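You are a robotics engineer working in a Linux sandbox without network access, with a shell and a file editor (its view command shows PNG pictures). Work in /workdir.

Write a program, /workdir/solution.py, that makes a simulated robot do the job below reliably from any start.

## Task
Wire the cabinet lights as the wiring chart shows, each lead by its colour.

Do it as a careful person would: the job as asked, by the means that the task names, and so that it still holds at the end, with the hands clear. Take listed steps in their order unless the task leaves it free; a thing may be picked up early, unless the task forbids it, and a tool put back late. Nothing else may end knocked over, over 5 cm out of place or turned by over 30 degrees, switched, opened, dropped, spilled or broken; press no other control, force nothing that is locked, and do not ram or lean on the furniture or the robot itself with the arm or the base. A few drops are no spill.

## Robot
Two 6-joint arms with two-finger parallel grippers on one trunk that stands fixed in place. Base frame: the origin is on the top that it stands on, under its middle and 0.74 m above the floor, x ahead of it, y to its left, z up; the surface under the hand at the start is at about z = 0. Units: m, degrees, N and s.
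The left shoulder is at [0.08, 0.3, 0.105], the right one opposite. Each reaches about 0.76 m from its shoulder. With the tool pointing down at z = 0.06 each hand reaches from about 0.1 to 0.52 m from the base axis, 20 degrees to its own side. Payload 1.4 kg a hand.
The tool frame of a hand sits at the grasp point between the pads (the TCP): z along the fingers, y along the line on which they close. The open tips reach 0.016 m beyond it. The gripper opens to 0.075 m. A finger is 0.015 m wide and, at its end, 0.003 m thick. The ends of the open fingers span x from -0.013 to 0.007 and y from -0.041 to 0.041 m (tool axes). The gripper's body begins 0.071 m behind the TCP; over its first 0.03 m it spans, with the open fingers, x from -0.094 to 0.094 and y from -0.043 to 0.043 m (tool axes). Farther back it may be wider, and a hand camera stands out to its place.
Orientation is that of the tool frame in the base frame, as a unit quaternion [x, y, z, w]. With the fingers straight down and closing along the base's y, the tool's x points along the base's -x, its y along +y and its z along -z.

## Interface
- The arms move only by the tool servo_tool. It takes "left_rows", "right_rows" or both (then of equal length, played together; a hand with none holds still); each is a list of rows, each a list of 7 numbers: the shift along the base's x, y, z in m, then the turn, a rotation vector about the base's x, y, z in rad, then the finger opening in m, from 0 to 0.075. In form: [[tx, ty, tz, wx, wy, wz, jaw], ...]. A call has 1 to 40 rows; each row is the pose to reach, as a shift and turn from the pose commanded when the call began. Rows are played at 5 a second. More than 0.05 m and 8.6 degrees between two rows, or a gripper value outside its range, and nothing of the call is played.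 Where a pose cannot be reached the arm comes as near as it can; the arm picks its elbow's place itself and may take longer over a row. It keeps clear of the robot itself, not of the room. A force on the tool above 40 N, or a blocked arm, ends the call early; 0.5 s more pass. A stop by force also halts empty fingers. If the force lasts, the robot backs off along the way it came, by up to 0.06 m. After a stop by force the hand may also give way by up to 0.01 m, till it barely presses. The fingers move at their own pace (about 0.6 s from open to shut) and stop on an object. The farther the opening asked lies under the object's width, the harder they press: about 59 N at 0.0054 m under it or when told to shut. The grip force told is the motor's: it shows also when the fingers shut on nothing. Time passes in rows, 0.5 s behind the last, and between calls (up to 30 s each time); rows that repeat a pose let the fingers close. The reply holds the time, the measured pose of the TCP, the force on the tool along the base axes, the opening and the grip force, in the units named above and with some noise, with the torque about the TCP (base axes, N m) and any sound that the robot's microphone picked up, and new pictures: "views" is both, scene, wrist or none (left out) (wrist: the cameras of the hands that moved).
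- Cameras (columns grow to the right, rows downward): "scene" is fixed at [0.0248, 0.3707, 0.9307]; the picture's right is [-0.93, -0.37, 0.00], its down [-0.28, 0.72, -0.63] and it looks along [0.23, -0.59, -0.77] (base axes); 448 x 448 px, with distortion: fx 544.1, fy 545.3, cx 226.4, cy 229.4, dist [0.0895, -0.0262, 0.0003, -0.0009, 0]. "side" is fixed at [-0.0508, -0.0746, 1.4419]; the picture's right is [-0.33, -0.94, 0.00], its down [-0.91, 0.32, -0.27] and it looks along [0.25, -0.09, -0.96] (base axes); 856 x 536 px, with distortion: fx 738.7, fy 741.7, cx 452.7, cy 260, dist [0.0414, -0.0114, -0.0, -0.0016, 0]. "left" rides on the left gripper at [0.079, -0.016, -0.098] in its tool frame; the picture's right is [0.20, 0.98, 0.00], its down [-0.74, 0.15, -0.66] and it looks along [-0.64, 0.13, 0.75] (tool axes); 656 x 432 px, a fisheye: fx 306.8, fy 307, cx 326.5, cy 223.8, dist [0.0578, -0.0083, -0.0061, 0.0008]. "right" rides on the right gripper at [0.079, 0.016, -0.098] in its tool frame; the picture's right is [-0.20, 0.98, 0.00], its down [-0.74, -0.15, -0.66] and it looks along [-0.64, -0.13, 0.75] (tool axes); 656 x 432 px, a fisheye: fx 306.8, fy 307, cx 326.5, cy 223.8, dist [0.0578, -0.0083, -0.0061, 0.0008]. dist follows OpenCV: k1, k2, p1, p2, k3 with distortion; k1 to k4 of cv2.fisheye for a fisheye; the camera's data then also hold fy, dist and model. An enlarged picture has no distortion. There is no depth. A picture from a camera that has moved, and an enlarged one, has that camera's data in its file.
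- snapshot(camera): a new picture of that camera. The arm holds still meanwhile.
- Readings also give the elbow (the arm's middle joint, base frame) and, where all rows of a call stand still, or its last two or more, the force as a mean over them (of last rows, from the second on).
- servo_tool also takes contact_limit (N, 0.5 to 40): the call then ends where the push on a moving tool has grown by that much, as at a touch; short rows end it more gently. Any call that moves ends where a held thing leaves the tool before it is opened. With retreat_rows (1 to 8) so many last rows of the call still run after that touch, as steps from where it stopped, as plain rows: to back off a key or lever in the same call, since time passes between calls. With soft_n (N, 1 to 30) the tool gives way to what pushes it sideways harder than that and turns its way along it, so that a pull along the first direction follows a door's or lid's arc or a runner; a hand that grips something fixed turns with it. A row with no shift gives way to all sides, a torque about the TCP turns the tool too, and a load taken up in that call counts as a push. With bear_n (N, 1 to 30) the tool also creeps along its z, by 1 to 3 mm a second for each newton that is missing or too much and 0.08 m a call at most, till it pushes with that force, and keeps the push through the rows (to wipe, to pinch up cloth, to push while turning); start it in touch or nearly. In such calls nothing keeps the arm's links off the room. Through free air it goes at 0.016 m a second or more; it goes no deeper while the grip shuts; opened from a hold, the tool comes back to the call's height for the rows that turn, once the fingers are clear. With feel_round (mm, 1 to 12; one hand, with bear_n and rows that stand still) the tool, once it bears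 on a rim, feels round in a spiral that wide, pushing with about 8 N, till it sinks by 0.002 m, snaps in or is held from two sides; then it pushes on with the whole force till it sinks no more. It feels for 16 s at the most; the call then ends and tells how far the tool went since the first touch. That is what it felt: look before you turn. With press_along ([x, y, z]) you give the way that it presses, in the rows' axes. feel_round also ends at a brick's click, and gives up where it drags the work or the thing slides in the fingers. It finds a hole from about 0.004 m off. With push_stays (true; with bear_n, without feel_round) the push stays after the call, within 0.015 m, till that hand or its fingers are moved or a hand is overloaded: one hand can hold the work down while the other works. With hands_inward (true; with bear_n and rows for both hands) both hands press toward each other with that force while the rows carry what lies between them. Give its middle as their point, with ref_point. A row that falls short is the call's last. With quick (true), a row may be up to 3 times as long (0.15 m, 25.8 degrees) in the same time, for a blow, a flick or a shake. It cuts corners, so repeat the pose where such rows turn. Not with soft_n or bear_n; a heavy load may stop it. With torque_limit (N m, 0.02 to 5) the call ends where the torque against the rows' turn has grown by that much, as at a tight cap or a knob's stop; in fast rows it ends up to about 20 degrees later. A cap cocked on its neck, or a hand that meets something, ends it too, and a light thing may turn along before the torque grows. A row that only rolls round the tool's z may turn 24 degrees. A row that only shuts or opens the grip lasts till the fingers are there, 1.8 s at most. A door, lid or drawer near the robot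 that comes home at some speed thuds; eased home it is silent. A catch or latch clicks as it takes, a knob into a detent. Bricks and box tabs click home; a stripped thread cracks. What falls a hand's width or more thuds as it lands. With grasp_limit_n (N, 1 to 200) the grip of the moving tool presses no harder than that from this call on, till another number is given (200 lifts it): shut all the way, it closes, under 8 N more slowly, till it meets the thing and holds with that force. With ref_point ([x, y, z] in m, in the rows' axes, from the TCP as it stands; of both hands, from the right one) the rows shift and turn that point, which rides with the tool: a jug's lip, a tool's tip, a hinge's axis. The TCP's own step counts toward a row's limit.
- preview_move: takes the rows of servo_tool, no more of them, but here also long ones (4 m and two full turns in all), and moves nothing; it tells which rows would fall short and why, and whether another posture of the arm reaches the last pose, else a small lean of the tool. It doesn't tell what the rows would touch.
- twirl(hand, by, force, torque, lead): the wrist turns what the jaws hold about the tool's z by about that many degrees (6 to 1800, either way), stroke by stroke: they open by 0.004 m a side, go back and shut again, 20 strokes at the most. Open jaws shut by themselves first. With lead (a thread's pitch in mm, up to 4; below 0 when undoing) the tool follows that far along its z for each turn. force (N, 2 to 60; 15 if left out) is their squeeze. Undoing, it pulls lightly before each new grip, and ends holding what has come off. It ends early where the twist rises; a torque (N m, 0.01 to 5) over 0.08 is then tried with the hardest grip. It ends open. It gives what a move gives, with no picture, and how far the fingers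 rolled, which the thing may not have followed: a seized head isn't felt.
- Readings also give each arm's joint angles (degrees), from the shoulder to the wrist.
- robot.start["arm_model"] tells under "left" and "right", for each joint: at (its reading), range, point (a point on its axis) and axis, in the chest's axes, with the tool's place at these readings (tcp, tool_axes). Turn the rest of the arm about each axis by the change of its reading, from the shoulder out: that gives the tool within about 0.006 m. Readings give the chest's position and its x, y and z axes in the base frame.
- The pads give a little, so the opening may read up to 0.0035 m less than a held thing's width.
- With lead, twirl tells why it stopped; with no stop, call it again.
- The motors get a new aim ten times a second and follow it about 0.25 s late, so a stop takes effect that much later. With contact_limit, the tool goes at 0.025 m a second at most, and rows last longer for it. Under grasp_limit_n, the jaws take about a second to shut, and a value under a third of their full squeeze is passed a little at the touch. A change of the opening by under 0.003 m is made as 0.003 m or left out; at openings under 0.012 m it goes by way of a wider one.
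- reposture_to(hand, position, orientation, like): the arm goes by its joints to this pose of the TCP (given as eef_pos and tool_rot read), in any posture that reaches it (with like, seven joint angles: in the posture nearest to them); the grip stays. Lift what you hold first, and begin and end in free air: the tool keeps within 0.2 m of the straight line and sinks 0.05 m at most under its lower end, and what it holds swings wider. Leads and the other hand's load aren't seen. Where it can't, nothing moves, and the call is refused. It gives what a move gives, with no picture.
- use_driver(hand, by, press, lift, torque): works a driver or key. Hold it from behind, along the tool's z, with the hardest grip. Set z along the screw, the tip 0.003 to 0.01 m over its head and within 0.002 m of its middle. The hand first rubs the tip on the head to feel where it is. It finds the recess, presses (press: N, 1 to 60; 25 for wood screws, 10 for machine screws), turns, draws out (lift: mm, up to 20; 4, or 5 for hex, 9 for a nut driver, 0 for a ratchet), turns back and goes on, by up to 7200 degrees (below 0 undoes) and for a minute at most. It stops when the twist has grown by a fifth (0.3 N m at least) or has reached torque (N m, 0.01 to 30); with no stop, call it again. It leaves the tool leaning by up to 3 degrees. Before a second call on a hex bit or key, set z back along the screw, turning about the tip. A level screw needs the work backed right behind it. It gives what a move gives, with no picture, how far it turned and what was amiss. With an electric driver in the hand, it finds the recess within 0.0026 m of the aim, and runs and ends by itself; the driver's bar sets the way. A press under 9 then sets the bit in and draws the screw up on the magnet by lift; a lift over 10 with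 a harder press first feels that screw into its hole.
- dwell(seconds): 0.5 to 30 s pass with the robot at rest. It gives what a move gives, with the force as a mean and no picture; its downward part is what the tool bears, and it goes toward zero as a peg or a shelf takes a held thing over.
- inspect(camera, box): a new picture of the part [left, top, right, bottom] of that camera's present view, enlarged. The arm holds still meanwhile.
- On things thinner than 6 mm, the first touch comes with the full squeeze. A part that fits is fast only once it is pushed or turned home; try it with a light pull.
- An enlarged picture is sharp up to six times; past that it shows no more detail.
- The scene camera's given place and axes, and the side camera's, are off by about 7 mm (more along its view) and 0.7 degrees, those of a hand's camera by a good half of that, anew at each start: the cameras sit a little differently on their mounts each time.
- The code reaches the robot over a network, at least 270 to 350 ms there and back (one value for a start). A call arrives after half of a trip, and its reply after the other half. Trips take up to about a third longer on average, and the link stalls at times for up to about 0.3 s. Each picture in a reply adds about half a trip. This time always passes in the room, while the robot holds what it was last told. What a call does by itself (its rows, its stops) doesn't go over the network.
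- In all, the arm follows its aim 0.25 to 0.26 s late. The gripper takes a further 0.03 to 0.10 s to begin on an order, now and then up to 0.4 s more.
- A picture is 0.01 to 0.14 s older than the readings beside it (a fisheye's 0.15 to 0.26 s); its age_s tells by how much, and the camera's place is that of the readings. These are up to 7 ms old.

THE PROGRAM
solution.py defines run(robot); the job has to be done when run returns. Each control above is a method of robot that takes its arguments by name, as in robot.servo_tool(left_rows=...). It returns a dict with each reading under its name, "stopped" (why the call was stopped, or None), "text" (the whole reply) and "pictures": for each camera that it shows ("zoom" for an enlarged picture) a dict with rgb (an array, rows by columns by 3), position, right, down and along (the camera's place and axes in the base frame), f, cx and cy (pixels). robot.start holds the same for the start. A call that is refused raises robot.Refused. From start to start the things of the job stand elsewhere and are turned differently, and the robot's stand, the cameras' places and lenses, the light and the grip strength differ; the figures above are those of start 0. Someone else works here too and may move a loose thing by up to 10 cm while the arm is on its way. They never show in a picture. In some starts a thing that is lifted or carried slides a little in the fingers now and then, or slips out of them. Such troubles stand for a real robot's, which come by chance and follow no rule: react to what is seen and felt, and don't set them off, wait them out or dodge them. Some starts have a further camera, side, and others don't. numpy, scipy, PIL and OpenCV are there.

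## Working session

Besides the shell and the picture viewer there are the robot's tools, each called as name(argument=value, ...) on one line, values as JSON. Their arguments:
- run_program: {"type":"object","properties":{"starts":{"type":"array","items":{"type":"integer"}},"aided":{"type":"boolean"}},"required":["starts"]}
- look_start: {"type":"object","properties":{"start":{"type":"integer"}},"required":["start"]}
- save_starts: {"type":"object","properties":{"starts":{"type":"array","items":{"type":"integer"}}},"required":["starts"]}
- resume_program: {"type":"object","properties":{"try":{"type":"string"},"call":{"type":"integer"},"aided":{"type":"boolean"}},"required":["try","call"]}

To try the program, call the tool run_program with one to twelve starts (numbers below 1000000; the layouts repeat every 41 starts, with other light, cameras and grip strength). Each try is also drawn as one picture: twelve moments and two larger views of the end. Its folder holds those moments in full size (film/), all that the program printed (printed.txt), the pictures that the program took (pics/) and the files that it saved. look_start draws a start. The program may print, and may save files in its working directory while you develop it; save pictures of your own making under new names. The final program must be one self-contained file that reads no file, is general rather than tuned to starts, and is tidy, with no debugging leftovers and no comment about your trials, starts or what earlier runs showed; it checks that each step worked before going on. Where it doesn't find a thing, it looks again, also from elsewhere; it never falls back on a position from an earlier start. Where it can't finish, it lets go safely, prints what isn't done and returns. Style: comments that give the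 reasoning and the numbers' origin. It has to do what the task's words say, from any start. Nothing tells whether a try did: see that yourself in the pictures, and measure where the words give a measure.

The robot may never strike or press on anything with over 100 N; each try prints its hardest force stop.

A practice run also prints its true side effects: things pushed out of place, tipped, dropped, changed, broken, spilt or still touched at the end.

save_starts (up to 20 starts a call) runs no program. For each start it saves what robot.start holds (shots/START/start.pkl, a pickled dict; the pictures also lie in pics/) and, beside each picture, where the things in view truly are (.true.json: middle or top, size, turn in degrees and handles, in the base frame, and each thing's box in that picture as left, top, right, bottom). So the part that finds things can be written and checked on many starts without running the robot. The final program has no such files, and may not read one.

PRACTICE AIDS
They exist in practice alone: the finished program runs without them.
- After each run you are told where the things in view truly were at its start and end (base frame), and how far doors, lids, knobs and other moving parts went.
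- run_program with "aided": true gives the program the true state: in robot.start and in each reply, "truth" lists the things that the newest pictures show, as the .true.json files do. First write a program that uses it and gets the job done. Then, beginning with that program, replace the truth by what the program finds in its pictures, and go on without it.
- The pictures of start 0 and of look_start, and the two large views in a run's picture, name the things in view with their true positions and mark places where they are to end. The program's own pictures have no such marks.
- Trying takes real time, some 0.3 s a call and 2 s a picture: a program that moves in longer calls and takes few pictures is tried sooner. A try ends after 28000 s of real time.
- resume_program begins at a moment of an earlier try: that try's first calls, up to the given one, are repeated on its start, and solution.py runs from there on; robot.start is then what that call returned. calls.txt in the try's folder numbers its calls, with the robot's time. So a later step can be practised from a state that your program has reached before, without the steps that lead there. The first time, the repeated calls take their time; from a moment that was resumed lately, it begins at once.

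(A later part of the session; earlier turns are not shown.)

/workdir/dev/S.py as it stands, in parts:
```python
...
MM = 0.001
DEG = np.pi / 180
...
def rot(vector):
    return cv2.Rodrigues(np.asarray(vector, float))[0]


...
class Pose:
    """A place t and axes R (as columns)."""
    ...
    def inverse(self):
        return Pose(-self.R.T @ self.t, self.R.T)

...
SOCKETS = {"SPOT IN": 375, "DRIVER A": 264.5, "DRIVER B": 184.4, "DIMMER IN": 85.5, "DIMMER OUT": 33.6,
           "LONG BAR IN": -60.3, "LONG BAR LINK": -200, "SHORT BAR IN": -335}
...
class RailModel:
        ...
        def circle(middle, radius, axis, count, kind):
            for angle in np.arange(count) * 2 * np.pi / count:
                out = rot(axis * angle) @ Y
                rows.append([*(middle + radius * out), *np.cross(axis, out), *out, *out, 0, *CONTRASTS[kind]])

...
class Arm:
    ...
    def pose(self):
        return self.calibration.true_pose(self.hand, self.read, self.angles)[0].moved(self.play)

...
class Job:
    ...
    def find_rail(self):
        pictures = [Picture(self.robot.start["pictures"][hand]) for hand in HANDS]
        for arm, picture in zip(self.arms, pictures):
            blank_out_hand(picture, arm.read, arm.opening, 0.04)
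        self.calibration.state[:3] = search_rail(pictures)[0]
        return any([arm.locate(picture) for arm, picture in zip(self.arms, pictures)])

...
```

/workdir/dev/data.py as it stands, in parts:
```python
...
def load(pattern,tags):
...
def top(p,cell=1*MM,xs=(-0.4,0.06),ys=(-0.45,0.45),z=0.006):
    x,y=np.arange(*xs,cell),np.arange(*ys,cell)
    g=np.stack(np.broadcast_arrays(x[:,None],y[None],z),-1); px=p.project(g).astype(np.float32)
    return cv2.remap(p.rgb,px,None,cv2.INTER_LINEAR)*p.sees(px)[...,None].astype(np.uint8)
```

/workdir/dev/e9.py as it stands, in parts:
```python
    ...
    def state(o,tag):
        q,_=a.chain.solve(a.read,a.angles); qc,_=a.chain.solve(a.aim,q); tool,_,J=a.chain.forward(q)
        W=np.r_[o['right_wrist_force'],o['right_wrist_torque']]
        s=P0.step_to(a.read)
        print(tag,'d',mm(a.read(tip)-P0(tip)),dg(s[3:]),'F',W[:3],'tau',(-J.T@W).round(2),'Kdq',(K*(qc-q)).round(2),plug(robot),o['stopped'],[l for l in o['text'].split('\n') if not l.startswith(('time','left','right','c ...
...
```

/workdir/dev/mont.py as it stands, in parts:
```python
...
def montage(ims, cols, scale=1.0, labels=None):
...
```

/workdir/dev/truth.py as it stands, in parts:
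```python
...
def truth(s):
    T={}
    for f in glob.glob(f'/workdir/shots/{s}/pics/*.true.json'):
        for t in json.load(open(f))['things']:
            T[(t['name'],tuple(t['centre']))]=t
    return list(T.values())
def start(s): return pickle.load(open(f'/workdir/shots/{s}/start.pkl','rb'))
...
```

```bash
cd /workdir && cat parts/p4_plug.py; cat dev/dbg.py dev/full.py dev/data.py dev/show.py dev/t18.py dev/t22.py dev/mont.py
```

```text
# ---------------------------------------------------------------------------
# The plugs
# ---------------------------------------------------------------------------
# A plug's frame: the origin is the middle of the body's front face, x runs out along the barrel.

COLOURS = ("black", "grey", "red", "white")
PLUG_RADIUS, BODY_LENGTH, BARREL_LENGTH = 6 * MM, 26 * MM, 10 * MM
PLUG_TIP, PLUG_MIDDLE = X * BARREL_LENGTH, -X * BODY_LENGTH / 2


def lathe(profile):
    """Points on the rings of a turned solid; the profile lists x and radius in mm."""
    angles = np.arange(32) * np.pi / 16
    return np.array([(x, r * np.cos(a), r * np.sin(a)) for x, r in profile for a in angles]) * MM


class PlugModel:
    """The outline of a plug of one colour against the mat."""

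    BODY = lathe([(0.2, 5.2), (-0.2, 5.8), (-1, 6.1), (-25.4, 6.1), (-26.2, 5.8), (-26.6, 5.2)])
    SLEEVE = lathe([(-26.6, 4.1), (-36, 2.9)])
    BARREL = lathe([(0, 2.75), (8.6, 2.75), (9.6, 2.3), (10, 1.6)])
    CABLE = lathe([(-35, 2.6), (-50, 4.5)])  # where it may be: it only hides
    # Every plug is less blue than the mat; black and white ones differ in lightness too.
    CONTRAST = {"black": (0.7, 0.7), "grey": (0.0, 2.0), "red": (0.0, 0.7), "white": (-0.7, 1.2)}

    def __init__(self, colour):
        self.contrast = self.CONTRAST[colour]

    def outline(self, picture):
        parts = self.BODY, self.SLEEVE, self.BARREL, self.CABLE
        pixels = [picture.project(part).astype(np.float32) for part in parts]
        hulls = [cv2.convexHull(part, returnPoints=False)[:, 0] for part in pixels]
        points, along, out = [], [], []
        for k in (0, 1):
            corners = parts[k][hulls[k]]
            corners = np.r_[corners, corners[:1]]
            way = np.r_[0, np.cumsum(np.linalg.norm(np.diff(picture.project(corners), axis=0), axis=1))]
            marks = np.linspace(0, way[-1], 90 if k == 0 else 40, endpoint=False)
            before, here, after = (np.stack([np.interp(marks + d, way[:-1], corners[:-1, i], period=way[-1])
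                                             for i in range(3)], -1) for d in (-way[-1] / 200, 0, way[-1] / 200))
            free = picture.sees(picture.project(here))
            for other in set(range(4)) - {k}:
                hull = pixels[other][hulls[other]]
                free &= [cv2.pointPolygonTest(hull, pixel.tolist(), True) < -1 for pixel in picture.project(here)]
            side = unit(np.cross(after - before, here - picture.pose.t))
            points.append(here[free])
            along.append(unit(after - before)[free])
            out.append((side * np.sign(dot(side, here - parts[k].mean(0)))[:, None])[free])
        points = np.concatenate(points)
        return points, np.concatenate(along), np.concatenate(out), np.tile(self.contrast, (len(points), 1))


def fit_plug(colour, pictures, plug, spread, pivot=PLUG_MIDDLE):
    """A plug's pose, refined within this spread (shift and turn in its own axes), and the outline's agreement."""
    camera = pictures[0].pose
    start = plug.inverse() @ camera
    step, _, agreement = fit_outline(PlugModel(colour), pictures, start, pivot, np.diag(np.square(spread)))
    for picture in pictures:
        picture.pose = camera
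    return camera @ start.moved(step, pivot).inverse(), agreement


def ramp(values, low, high):
    return np.clip((values - low) / (high - low), 0, 1)


def zone(xs, ys):
    return np.array([(x, y) for x in xs for y in ys]) * MM


class TableView:
    """A picture laid flat on the table before the rail, a millimetre a cell, and sorted by colour."""

    RANGE = 320  # cells from the camera's foot
    # Strips along a plug, counted from the middle of its body: on it, and just clear of it.
    BODY, BESIDE = zone(range(-10, 11, 4), (3.2, 4.2)), zone(range(-14, 15, 4), (10,))
    SLEEVE, CABLE, NECK = zone((-22, -19, -16), (-2, 0, 2)), zone(range(-41, -26, 3), (0,)), zone((-31, -27, -23), (6,))

    def __init__(self, picture):
        self.eye = eye = picture.pose.t
        self.corner = np.round(eye[:2] / MM) - self.RANGE
        cells = np.moveaxis(np.indices((2 * self.RANGE,) * 2), 0, -1)
        places = np.dstack([(cells + self.corner) * MM, np.full(cells.shape[:2], PLUG_RADIUS)])
        pixels = picture.project(places).astype(np.float32)
        light, blue, usable = (cv2.remap(image, pixels, None, cv2.INTER_LINEAR)
                               for image in (picture.light, picture.blue, picture.usable))
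        ground = eye + (places - eye) * eye[2] / (eye[2] - PLUG_RADIUS)
        on_board = ground[..., 0] > 0
        steep = np.linalg.norm(places - eye, axis=-1) < 2.1 * eye[2]  # flatter views smear a plug too much
        self.seen = (usable > 0) & ~on_board & steep

        # The mat's own look, which light and shade change from place to place, is a wide
        # mean over what is most like it.
        mat = self.seen & (blue > (np.percentile(blue[self.seen], 70) if self.seen.any() else 0) - 0.15)
        for _ in range(3):
            share = cv2.blur(mat.astype(np.float32), (51, 51)) + 0.02
            mat_light, mat_blue = ((cv2.blur(image * mat, (51, 51)) + 0.02 * (image * mat).sum() / max(mat.sum(), 1))
                                   / share for image in (light, blue))
            lighter, greyer = light - mat_light, mat_blue - blue
            mat = self.seen & (np.abs(lighter) < 0.25) & (greyer < 0.07)

        # Against the mat, in logarithms: black is 0.9 darker, white 0.55 lighter, grey as light as the
        # mat; these three are 0.1 to 0.3 less blue, and red 1.2. The limits lie about half way.
        red = ramp(greyer, 0.45, 0.8)
        black, white = ramp(-lighter, 0.4, 0.7) * (1 - red), ramp(lighter, 0.15, 0.35) * (1 - red)
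        fringes = cv2.dilate(np.maximum(red, np.maximum(black, white)), np.ones((3, 3)))
        grey = ramp(greyer, 0.04, 0.12) * (1 - fringes)
        self.maps = {name: (layer * self.seen).astype(np.float32)
                     for name, layer in zip(COLOURS, (black, grey, red, white))}
        self.bare = self.seen - np.max(list(self.maps.values()), 0)
        self.plugs = {colour: self.find_plugs(colour) for colour in COLOURS}

    def read(self, layer, points):
        return sample(layer, (points[..., :2] / MM - self.corner)[..., ::-1])

    def match(self, layer, wide, middles, headings):
        """How much like a plug the layer is at each of these places and headings: 1 at best."""
        view = np.r_[middles.mean(0), PLUG_RADIUS] - self.eye
        axis = np.c_[np.cos(headings), np.sin(headings), 0 * headings]
        across = unit(np.cross(axis, view))
        across = across - view * across[:, 2:] / view[2]  # a round thing seen aslant lies wider on the table

        def mean(image, strip):
            offsets = strip[:, :1] * axis[:, None, :2] + strip[:, 1:] * across[:, None, :2]
            return self.read(image, middles[:, None, None] + offsets).mean(-1)

        def sides(image, strip):
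            return np.array([mean(image, strip * [1, side]) for side in (-1, 1)])

        tail, head = mean(wide, self.CABLE), mean(wide, -self.CABLE)
        unseen = 1 - sides(self.seen.astype(np.float32), self.BESIDE).min(0)
        return (0.7 * sides(layer, self.BODY).min(0) + 0.2 * tail - 0.3 * head - 0.2 * unseen
                + 0.1 * (mean(layer, self.SLEEVE) - mean(layer, -self.SLEEVE))
                - 0.4 * sides(layer, self.BESIDE).max(0) - 0.3 * sides(layer, self.NECK).mean(0))

    def find_plugs(self, colour):
        """The loose plugs of a colour, each as its score and its pose, best first."""
        layer = self.maps[colour]
        wide = cv2.dilate(layer, np.ones((3, 3)))  # a cable may bend away a little
        thick = cv2.GaussianBlur(layer, (0, 0), 4.5)
        grid, found = zone(range(-3, 4), range(-3, 4)), []
        for _ in range(10):
            cell = np.array(np.unravel_index(thick.argmax(), thick.shape))
            if thick[tuple(cell)] < 0.5:
                break
            cv2.circle(thick, cell[::-1].tolist(), 18, 0, -1)
            middle, heading = (cell + self.corner) * MM, 0.0
            for gap, turns in ((2.0, np.arange(0, 360, 12)), (0.7, np.arange(-9, 10, 3))):
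                middles, headings = middle + gap * grid, heading + turns * DEG
                scores = self.match(layer, wide, middles, headings)
                i, j = np.unravel_index(scores.argmax(), scores.shape)
                middle, heading = middles[i], headings[j]
            if scores[i, j] > 0.45:
                R = rot(Z * heading)
                found.append((float(scores[i, j]), Pose(np.r_[middle, PLUG_RADIUS] - R @ PLUG_MIDDLE, R)))
        found.sort(key=lambda pair: -pair[0])
        return [(score, plug) for k, (score, plug) in enumerate(found)
                if not any(overlap(plug, better) for _, better in found[:k])]


def overlap(plug, other):
    """Whether two plugs would lie in each other."""
    line = np.outer(np.linspace(-30 * MM, 0, 7), X)
    return np.linalg.norm(plug(line)[:, None] - other(line), axis=-1).min() < 8 * MM

import pickle, time
class Logger:
    def __init__(s,robot):
        s._r=robot; s.start=robot.start; s.Refused=robot.Refused; s.log=[('start',{},dict(robot.start))]; s.truth=robot.start.get('truth'); s.n=0
    def __getattr__(s,name):
        def f(**k):
            t0=time.time(); o=getattr(s._r,name)(**k); s.n+=1; s.log.append((name,k,dict(o,real=time.time()-t0))); s.truth=o.get('truth',s.truth); return o
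        return f
    def save(s): pickle.dump(s.log,open('log.pkl','wb'))
def mm(v): return np.round(np.asarray(v)*1000,1)
def dg(v): return np.round(np.asarray(v)/DEG,1)
class Replay(Logger):
    """answers the first n calls from an earlier log, then goes live"""
    def __init__(s,robot,run,n):
        s.old=pickle.load(open(f'/workdir/runs/{run}/log.pkl','rb'))[:n+1]
        s._r=robot; s.start=s.old[0][2]; s.Refused=robot.Refused; s.log=[s.old[0]]; s.truth=s.start.get('truth'); s.n=0
    def __getattr__(s,name):
        def f(**k):
            s.n+=1
            if s.n<len(s.old):
                assert s.old[s.n][0]==name,(s.n,name,s.old[s.n][0]); o=s.old[s.n][2]
            else: o=getattr(s._r,name)(**k)
            s.log.append((name,k,dict(o))); s.truth=o.get('truth',s.truth); return o
        return f
def brief(o,h):
    return ' | '.join(l for l in o['text'].split('\n') if not l.startswith(('chest','left' if h=='right' else 'right',h+'_joint',h+'_elbow',h+' joints',h+'_tool_rot')))
def run(robot):
    import sys,traceback
    robot=Logger(robot); out=sys.stdout; sys.stdout=open('out.txt','w'); t0=time.time()
    try: run2(robot)
    except Exception: traceback.print_exc(file=sys.stdout); out.write(traceback.format_exc()[-600:])
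    finally:
        sys.stdout.flush(); sys.stdout=out; robot.save(); print('real',round(time.time()-t0),'cpu',round(time.process_time()))
np.set_printoptions(suppress=True,linewidth=200)
NOTES=[]
def note(job,tag,arm,pictures,colour=None,*plugs):
    p=pictures[0]; t=arm.pose()
    NOTES.append(dict(tag=tag,n=p.n,k=len(pictures),hand=arm.hand,cam=(p.pose.t,p.pose.R),tool=(t.t,t.R),opening=arm.opening,state=job.calibration.state.copy(),truth=job.robot.truth,colour=colour,plugs=[(q.t,q.R) for q in plugs],done=set(job.done)))
def held_truth(job,socket):
    out=[]
    for t in job.robot.truth or []:
        if t['name']==job.wiring[socket]+' plug':
            c=job.calibration.rail().inverse()(t['centre'])-socket_place(socket)
            if np.linalg.norm(c)<0.04: out.append((mm(c).tolist(),t['yaw'],t['tilt']))
    return out
def run2(robot):
    job=Job(robot)
    try: job.run()
    finally:
        pickle.dump(NOTES,open('notes.pkl','wb')); sys_out.write(f'done {len(job.done)} calls {robot.n}\n')
import sys; sys_out=sys.stdout
from S import *
import pickle,glob
np.set_printoptions(suppress=True,linewidth=200,precision=2)
def load(pattern,tags):
    for r in sorted(glob.glob('/workdir/runs/'+pattern)):
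        try: N=pickle.load(open(r+'/notes.pkl','rb'))
        except FileNotFoundError: continue
        L=pickle.load(open(r+'/log.pkl','rb'))
        for n in N:
            if n['tag'] not in tags: continue
            ps=[Picture(list(L[n['n']+i][2]['pictures'].values())[0]) for i in range(n['k'])]
            tool=Pose(*n['tool'])
            for p in ps: p.pose=Pose(*n['cam']); blank_out_hand(p,tool,n['opening'],0.02)
            rail=Pose([*n['state'][:2],0],rot(Z*n['state'][2]))
            T=[]
            for t in n['truth'] or []:
                if 'plug' in t['name']:
                    R=rot(Z*((t['yaw']+90)*DEG-n['state'][2])); T.append((t['name'].split()[0],Pose(rail.inverse()(t['centre'])+13*MM*R@X,R)))
            yield r.split('/')[-1],n,ps,tool,T
def top(p,cell=1*MM,xs=(-0.4,0.06),ys=(-0.45,0.45),z=0.006):
    x,y=np.arange(*xs,cell),np.arange(*ys,cell)
    g=np.stack(np.broadcast_arrays(x[:,None],y[None],z),-1); px=p.project(g).astype(np.float32)
    return cv2.remap(p.rgb,px,None,cv2.INTER_LINEAR)*p.sees(px)[...,None].astype(np.uint8)
from data import *
from mont import montage
import sys
def draw(p,plug,colour,col,im):
    cam=p.pose; p.pose=plug.inverse()@cam
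    try: pts=PlugModel(colour).outline(p)[0]; px=p.project(pts); b=p.project(np.array([[0,0,0],[0.01,0,0]]))
    finally: p.pose=cam
    for q in px: cv2.circle(im,tuple((q*16).astype(int)),16,col,-1,cv2.LINE_AA,4)
    cv2.circle(im,tuple((b[1]*16).astype(int)),30,col,-1,cv2.LINE_AA,4)
if __name__=='__main__':
    pat,tags,cols,scale=sys.argv[1],sys.argv[2].split(','),int(sys.argv[3]),float(sys.argv[4])
    lo,hi=(map(int,sys.argv[5].split('-')) if len(sys.argv)>5 else (0,9999))
    ims=[];lab=[]
    for r,n,ps,tool,T in load(pat,tags):
        if not lo<=n['n']<=hi: continue
        p=ps[-1]; im=p.rgb[...,::-1].copy()
        if n['tag'] in('survey','hover'): im=top(p,xs=(-0.33,0.07),ys=(p.pose.t[1]-0.3,p.pose.t[1]+0.3))[::-1,::-1,::-1].copy()
        else:
            for q,col in zip(n['plugs'],((0,255,0),(0,200,255))): draw(p,Pose(*q),n['colour'],col,im)
        ims.append(im); lab.append(f"{r.split('start')[1]}:{n['n']} {n['tag']}")
    print(len(ims)); cv2.imwrite('dev/m.png',montage(ims[:36],cols,scale,lab))
from data import *
import sys
r,lo,hi=sys.argv[1],int(sys.argv[2]),int(sys.argv[3])
L=pickle.load(open('/workdir/runs/'+r+'/log.pkl','rb')); st=L[0][2]
aim={h:read_pose(st,h) for h in HANDS}; ch={h:Chain(st,h) for h in HANDS}; qp=None
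for i,(name,k,o) in enumerate(L):
    if name!='servo_tool': continue
    h='left' if 'left_rows' in k else 'right'; R=np.array(k[h+'_rows'])
    aim[h]=read_pose(o,h) if o['stopped'] else aim[h].moved(R[-1,:6])
    if lo<=i<=hi:
        q=np.array(o[h+'_joint angles'])[Chain.JOINTS]*DEG
        qr,_=ch[h].solve(read_pose(o,h),q); qa,_=ch[h].solve(aim[h],qr)
        print(i,len(R),'q',q/DEG,'aim-read',(qa-qr)/DEG,np.round(read_pose(o,h).t*1000,1),o[h+'_wrist_force'],o[h+'_grip_width'])
from data import *
from mont import montage
import sys
ims=[];lab=[];E={c:[] for c in COLOURS};Fa={c:[] for c in COLOURS}
for r,n,ps,tool,T in load(sys.argv[1],('survey','hover','check')):
    p=ps[0]; rail=Pose([*n['state'][:2],0],rot(Z*n['state'][2]))
    for t in n['truth']:
        if 'plug' in t['name'] and t['centre'][2]>0.02:
            s=min(SOCKETS,key=lambda s:abs(socket_place(s)[1]-rail.inverse()(t['centre'])[1])); p.blank_out(seated(s)(np.r_[PlugModel.BODY[::4], PlugModel.SLEEVE[::4]]),0.01)
    low=[t['centre'][2]<0.02 for t in n['truth'] if 'plug' in t['name']]; T=[t for t,l in zip(T,low) if l]
    V=TableView(p); out=[]
    for c in COLOURS:
        F=V.plugs[c]; used=set()
        for cc,P in T:
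            if cc!=c: continue
            d=[np.linalg.norm((f(PLUG_MIDDLE)-P(PLUG_MIDDLE))[:2]) for s,f in F]
            vis=V.read(V.seen.astype(np.float32),P(np.array([[0,0,0],[-36,0,0],[-12,18,0],[-12,-18,0]])*MM)).min()>0.5
            if d and min(d)<0.025: k=int(np.argmin(d)); used.add(k); E[c].append(F[k][0])
            elif vis: out.append((f'{c} MISS',P)); E[c].append(0)
        for k in range(len(F)):
            if k not in used: out.append((f'{c} FALSE {F[k][0]:.2f}',F[k][1])); Fa[c].append(F[k][0])
    for name,P in out:
        x,y=P(PLUG_MIDDLE)[:2]; im=top(p,0.5*MM,(x-0.05,x+0.0499),(y-0.05,y+0.0499))[::-1,::-1,::-1]
        g=np.stack(np.broadcast_arrays(np.arange(x-0.05,x+0.0499,0.5*MM)[:,None],np.arange(y-0.05,y+0.0499,0.5*MM)[None],0.006),-1)
        m=(V.read(V.maps[name.split()[0]],g)*255).astype(np.uint8)[::-1,::-1]
        ims.append(np.hstack([im,np.dstack([m]*3)])); lab.append(f"{r.split('start')[1]}:{n['n']} {n['tag'][0]} {name}")
for c in COLOURS: print(c,len(E[c]),'miss',sum(e==0 for e in E[c]),np.percentile(E[c],[10,25,50]),'false',len(Fa[c]),np.round(sorted(Fa[c])[::-1][:8],2))
k=np.linspace(0,len(ims)-1,min(len(ims),28)).astype(int)
if ims: cv2.imwrite('dev/m.png',montage([ims[i] for i in k],4,1,[lab[i] for i in k]))
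import sys, cv2, numpy as np
def montage(ims, cols, scale=1.0, labels=None):
    ims=[cv2.resize(i,None,fx=scale,fy=scale,interpolation=cv2.INTER_AREA if scale<1 else cv2.INTER_CUBIC) for i in ims]
    h=max(i.shape[0] for i in ims); w=max(i.shape[1] for i in ims)
    rows=(len(ims)+cols-1)//cols
    out=np.zeros((rows*h,cols*w,3),np.uint8)
    for k,i in enumerate(ims):
        if i.ndim==2: i=cv2.cvtColor(i,cv2.COLOR_GRAY2BGR)
        r,c=divmod(k,cols); out[r*h:r*h+i.shape[0],c*w:c*w+i.shape[1]]=i
        if labels: cv2.putText(out,str(labels[k]),(c*w+4,r*h+16),0,0.55,(0,255,255),2)
    return out
if __name__=='__main__':
    out,cols,scale=sys.argv[1],int(sys.argv[2]),float(sys.argv[3])
    fs=sys.argv[4:]
    cv2.imwrite(out,montage([cv2.imread(f) for f in fs],cols,scale,[f.replace('shots/','').replace('/pics/',' ').replace('.png','')[-22:] for f in fs]))
```

View /workdir/start0/pics/000_side.png

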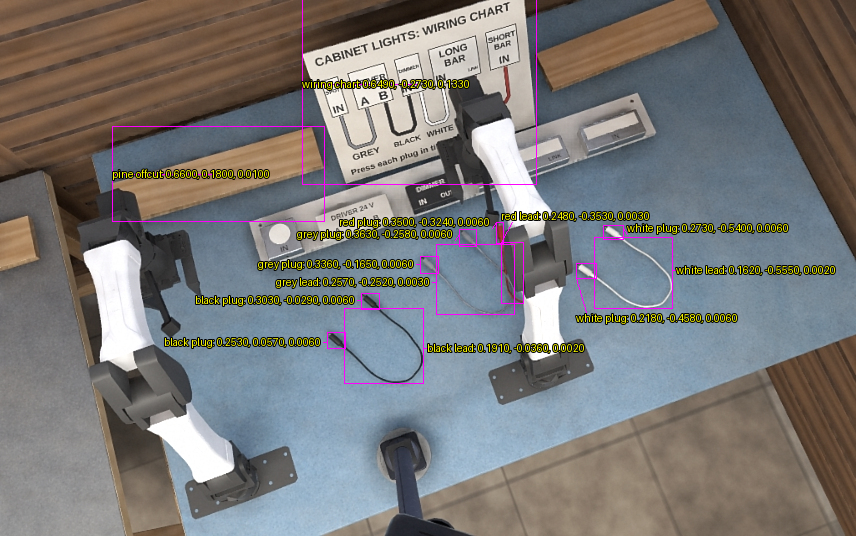

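```bash
cd /workdir && cat dev/truth.py; ls shots/0 shots/0/pics; python - <<'E'
import json
print(json.dumps(json.load(open('/workdir/shots/0/pics/000_side.true.json')))[:2500])
E
ls runs/019_start0; ls runs/019_start0/film | head -30
```

```text
import json,glob,pickle,numpy as np
def truth(s):
    T={}
    for f in glob.glob(f'/workdir/shots/{s}/pics/*.true.json'):
        for t in json.load(open(f))['things']:
            T[(t['name'],tuple(t['centre']))]=t
    return list(T.values())
def start(s): return pickle.load(open(f'/workdir/shots/{s}/start.pkl','rb'))
if __name__=='__main__':
    names=set()
    for s in range(45):
        T=truth(s); d=start(s)
        names|={t['name'] for t in T}
        ch=[t for t in T if t['name']=='wiring chart']
        o=f"{s:2d} ch {ch[0]['centre'][:2]} {ch[0]['yaw']:.0f}" if ch else f'{s}'
        for c in ['black','grey','red','white']:
            o+=' |'+c[0]+' '+' '.join(f"{t['centre'][0]*1000:.0f},{t['centre'][1]*1000:.0f},{t['yaw']+90:.0f}" for t in T if t['name']==c+' plug')
        print(o)
    print(names)
    for s in range(0,12):
        d=start(s); print(d['left_eef_pos'],d['right_eef_pos'],d['chest position'],[ (k,p['rgb'].shape[:2],p['f'],p['model']) for k,p in d['pictures'].items()])
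shots/0:
pics
start.pkl

shots/0/pics:
000_left.json
000_left.png
000_left.true.json
000_right.json
000_right.png
000_right.true.json
000_scene.json
000_scene.png
000_scene.true.json
000_side.json
000_side.png
000_side.true.json
{"time_s": 0.0, "things": [{"name": "grey lead", "centre": [0.257, -0.252, 0.003], "corners": [[0.317, -0.174, 0.006], [0.199, -0.249, 0.002], [0.228, -0.307, 0.004], [0.344, -0.266, 0.006]], "top_z": 0.006, "box": [436, 244, 514, 314]}, {"name": "grey plug", "centre": [0.336, -0.165, 0.006], "size": [0.012, 0.012, 0.046], "yaw": -64.0, "tilt": 90, "foot_top_z": [0.0, 0.012], "box": [420, 256, 438, 273]}, {"name": "grey plug", "centre": [0.363, -0.258, 0.006], "size": [0.012, 0.012, 0.046], "yaw": -67.0, "tilt": 90, "foot_top_z": [-0.001, 0.013], "box": [459, 229, 476, 246]}, {"name": "black lead", "centre": [0.191, -0.036, 0.002], "corners": [[0.235, 0.047, 0.006], [0.134, -0.032, 0.002], [0.165, -0.091, 0.002], [0.285, -0.04, 0.006]], "top_z": 0.006, "box": [344, 308, 423, 383]}, {"name": "black plug", "centre": [0.253, 0.057, 0.006], "size": [0.012, 0.012, 0.046], "yaw": -60.0, "tilt": 90, "foot_top_z": [0.0, 0.013], "box": [327, 332, 345, 348]}, {"name": "black plug", "centre": [0.303, -0.029, 0.006], "size": [0.012, 0.012, 0.046], "yaw": -60.0, "tilt": 90, "foot_top_z": [0.0, 0.013], "box": [361, 293, 379, 309]}, {"name": "white lead", "centre": [0.162, -0.555, 0.002], "corners": [[0.2, -0.469, 0.006], [0.105, -0.555, 0.002], [0.136, -0.61, 0.002], [0.256, -0.552, 0.006]], "top_z": 0.006, "box": [594, 237, 672, 308]}, {"name": "white plug", "centre": [0.218, -0.458, 0.006], "size": [0.012, 0.012, 0.046], "yaw": -56.0, "tilt": 90, "foot_top_z": [0.0, 0.013], "box": [576, 263, 596, 278]}, {"name": "white plug", "centre": [0.273, -0.54, 0.006],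 "size": [0.012, 0.012, 0.046], "yaw": -56.0, "tilt": 90, "foot_top_z": [0.0, 0.013], "box": [603, 225, 623, 239]}, {"name": "red lead", "centre": [0.248, -0.353, 0.003], "corners": [[0.212, -0.302, 0.006], [0.195, -0.375, 0.002], [0.322, -0.419, 0.006], [0.33, -0.319, 0.006]], "top_z": 0.006, "box": [501, 242, 523, 303]}, {"name": "red plug", "centre": [0.35, -0.324, 0.006], "size": [0.012, 0.012, 0.046], "yaw": -104.0, "tilt": 90, "foot_top_z": [-0.001, 0.013], "box": [496, 222, 503, 243]}, {"name": "red plug", "centre": [0.342, -0.425, 0.006], "size": [0.012, 0.012, 0.046], "yaw": -106.0, "tilt": 90, "foot_top_z": [0.0, 0.013]}, {"name": "wiring chart", "centre": [0.649, -0.273, 0.133], "size": [0.42, 0.193, 0.265], "yaw": -91.0, "tilt": 0, "foot_top_z": [0.0, 0.265], "box": [302, -11, 536, 184]}, {"name": "pine offcut", "centre": [0.66, 0.18, 0.01], "size": [0.42, 0.09, 0.019], "yaw": -92.0, "tilt": 0, "foot_to
calls.txt
film
film.png
log.pkl
notes.pkl
out.txt
pics
printed.txt
solution.py
00_0s.png
01_22s.png
02_57s.png
03_84s.png
04_120s.png
05_154s.png
06_221s.png
07_279s.png
08_387s.png
09_481s.png
10_624s.png
11_678s.png
```

```bash
cd /workdir && nproc && cat > dev/t23.py <<'E'
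from data import *
from truth import *
from mont import montage
import S, io, contextlib
S.mm=lambda v:v
from multiprocessing import Pool
class R:
    def __init__(s,st): s.start=st; s.n=0
def one(s):
    j=Job(R(start(s)))
    with contextlib.redirect_stdout(io.StringIO()): ok=j.find_rail()
    return j.calibration.state[:3],ok
if __name__=='__main__':
    with Pool(4) as p: rails=p.map(one,range(41))
    pickle.dump(rails,open('dev/rails.pkl','wb'))
    ims=[]
    col=dict(black=(0,0,0),grey=(130,130,130),red=(0,0,230),white=(255,255,255))
    for s,(st,ok) in enumerate(rails):
        rail=Pose([*st[:2],0],rot(Z*st[2])).inverse()
        im=np.full((130,330,3),(200,160,120),np.uint8)
        P=lambda p:(int(165-p[1]*280),int(14-p[0]*280))
        for (n,y),c in zip(SOCKETS.items(),np.repeat(['grey','black','white','red'],2)): cv2.line(im,P((0.04,y*MM)),P((0,y*MM)),col[c],3)
        for b in ((0.05,0.3,0),(0.05,-0.3,0),(0,0,0)): cv2.circle(im,P(rail(b)),8,(0,120,0),1)
        for t in truth(s):
            c=t['name'].split()[0]
            if 'plug' in t['name']:
                m=rail(t['centre']); h=(t['yaw']+90)*DEG-st[2]; d=np.array([np.cos(h),np.sin(h),0])
                cv2.line(im,P(m+0.02*d),P(m-0.02*d),col[c],3)
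            if 'lead' in t['name'] and 'corners' in t:
                cv2.polylines(im,[np.array([P(rail(q)) for q in t['corners']])],True,col[c],1)
        ims.append(im)
    cv2.imwrite('dev/m.png',montage(ims,5,1,[f'{s}{"" if r[1] else "!"}' for s,r in enumerate(rails)]))
E
python dev/t23.py
```

```text
2
```

View /workdir/dev/m.png

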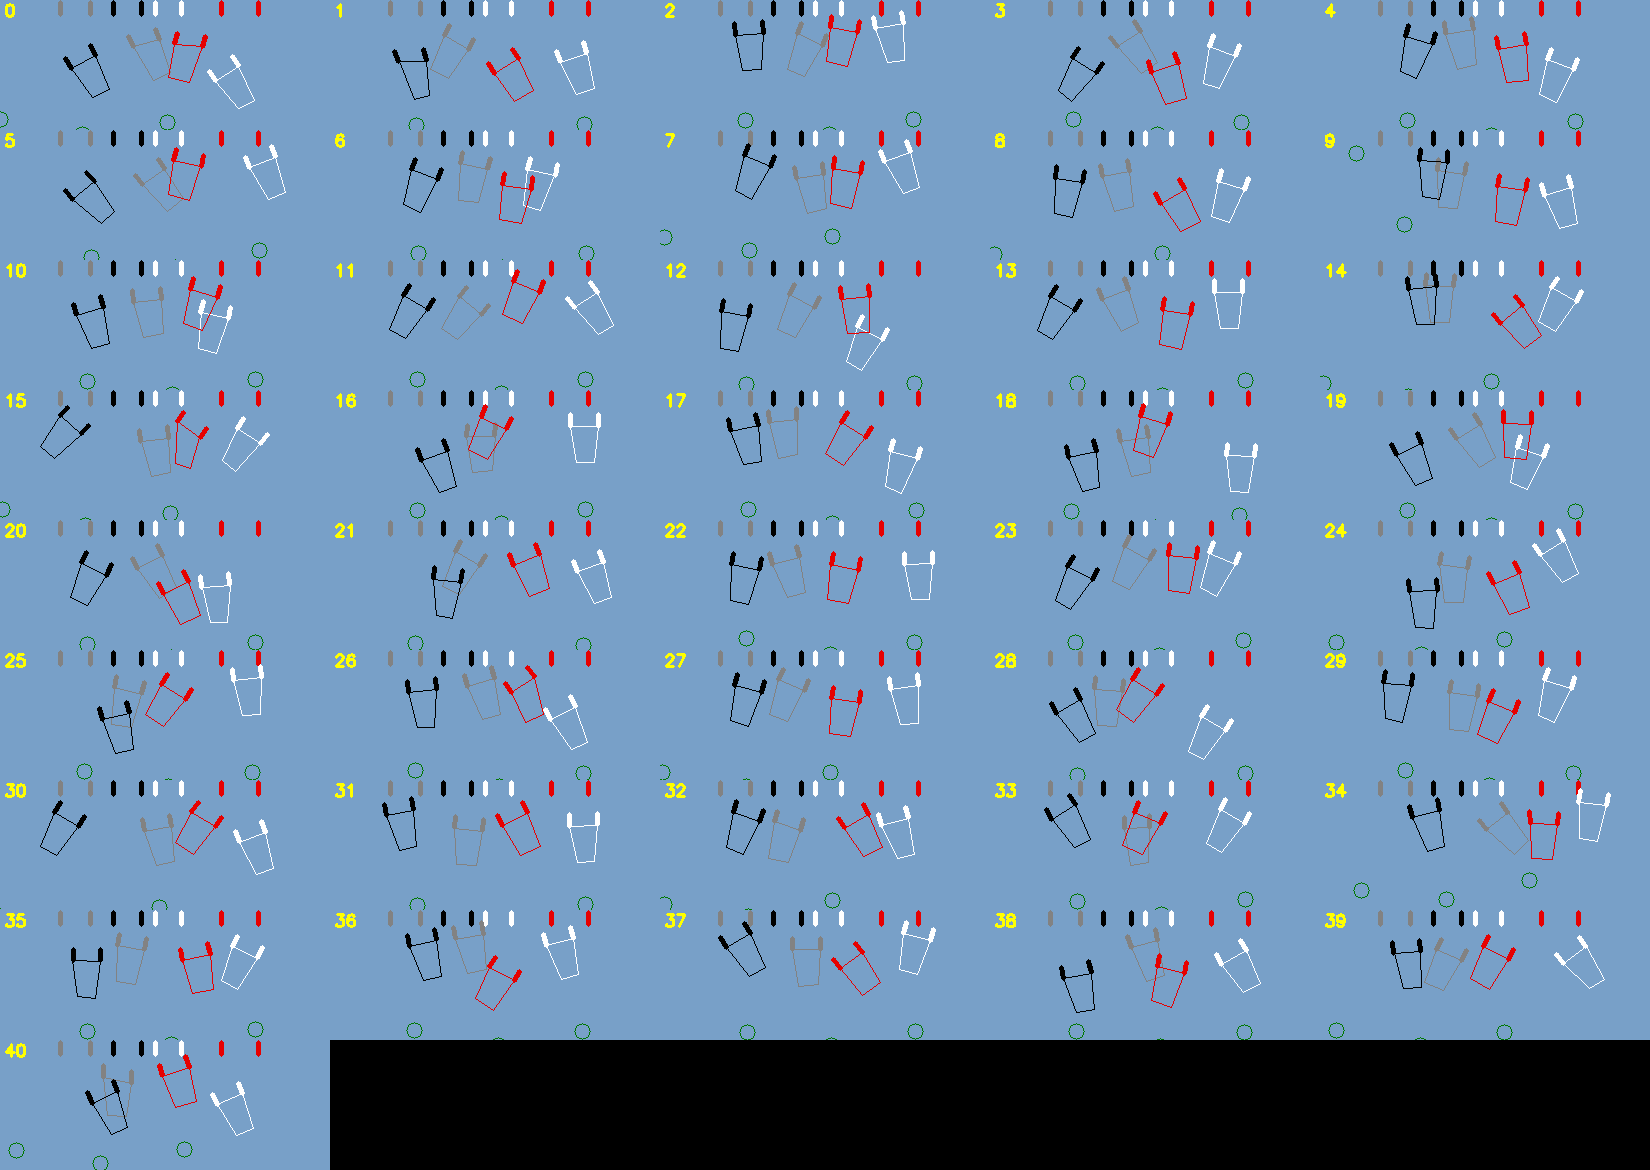

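```bash
cd /workdir && grep -l "feel_round" dev/*.py runs/*/solution.py; grep -h -i "feel_round" dev/e*.py | cut -c1-260; for r in $(grep -l feel_round runs/*/solution.py | xargs -n1 dirname); do echo == $r; cat $r/printed.txt $r/out.txt 2>/dev/null | grep -i -E "felt|feel|sank|spiral" | cut -c1-420 | head -4; done
```

```text
dev/e5.py
dev/e6.py
runs/008_start0/solution.py
runs/009_start0/solution.py
runs/010_start0/solution.py
    o=a.play_rows([np.zeros(6)]*3,bear_n=20,press_along=ax,feel_round=4); print(brief(o,'right')); print(o.keys())
    o=a.play_rows([np.zeros(6)]*3,bear_n=20,press_along=ax,feel_round=4); print(brief(o,'right'))
== runs/008_start0
time: 47.2 | right_eef_pos: [0.4192, -0.4779, 0.0471] | right_wrist_force: [-1.9, 0.4, 0.2] | right_mean force: [-11.64, 0.5, 3.54] | right_wrist_torque: [0.02, 0.06, 0.0] | right_grip_width: 0.0106 | right_grasp_force: 59.0 | the right tool went since the first touch: [0.0086, 0.0008, 0.0031] | stopped in row 3 (right hand): it sank and bears again, or is held from two sides; the commanded pose is now the measured o
== runs/009_start0
time: 47.2 | right_eef_pos: [0.4192, -0.4779, 0.0471] | right_wrist_force: [-1.9, 0.4, 0.2] | right_mean force: [-11.64, 0.5, 3.54] | right_wrist_torque: [0.02, 0.06, 0.0] | right_grip_width: 0.0106 | right_grasp_force: 59.0 | the right tool went since the first touch: [0.0086, 0.0008, 0.0031] | stopped in row 3 (right hand): it sank and bears again, or is held from two sides; the commanded pose is now the measured o
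== runs/010_start0
time: 47.2 | right_eef_pos: [0.4192, -0.4779, 0.0471] | right_wrist_force: [-1.9, 0.4, 0.2] | right_mean force: [-11.64, 0.5, 3.54] | right_wrist_torque: [0.02, 0.06, 0.0] | right_grip_width: 0.0106 | right_grasp_force: 59.0 | the right tool went since the first touch: [0.0086, 0.0008, 0.0031] | stopped in row 3 (right hand): it sank and bears again, or is held from two sides; the commanded pose is now the measured o
```

```bash
cd /workdir && cat > dev/t24.py <<'E'
from data import *
from mont import montage
import sys
# schematic of true plug places at every 'check' note, with the picture laid flat
ims=[];lab=[]
for r,n,ps,tool,T in load(sys.argv[1],sys.argv[2].split(',')):
    p=ps[0]; y=p.pose.t[1]
    im=top(p,1.5*MM,xs=(-0.3,0.06),ys=(y-0.3,y+0.2999))[::-1,::-1,::-1].copy()
    ims.append(im); lab.append(f"{r.split('start')[1]}:{n['n']} {n['colour']}")
print(len(ims)); cv2.imwrite('dev/m.png',montage(ims[:24],4,1,lab))
E
python dev/t24.py '019*' check
```

```text
22
```

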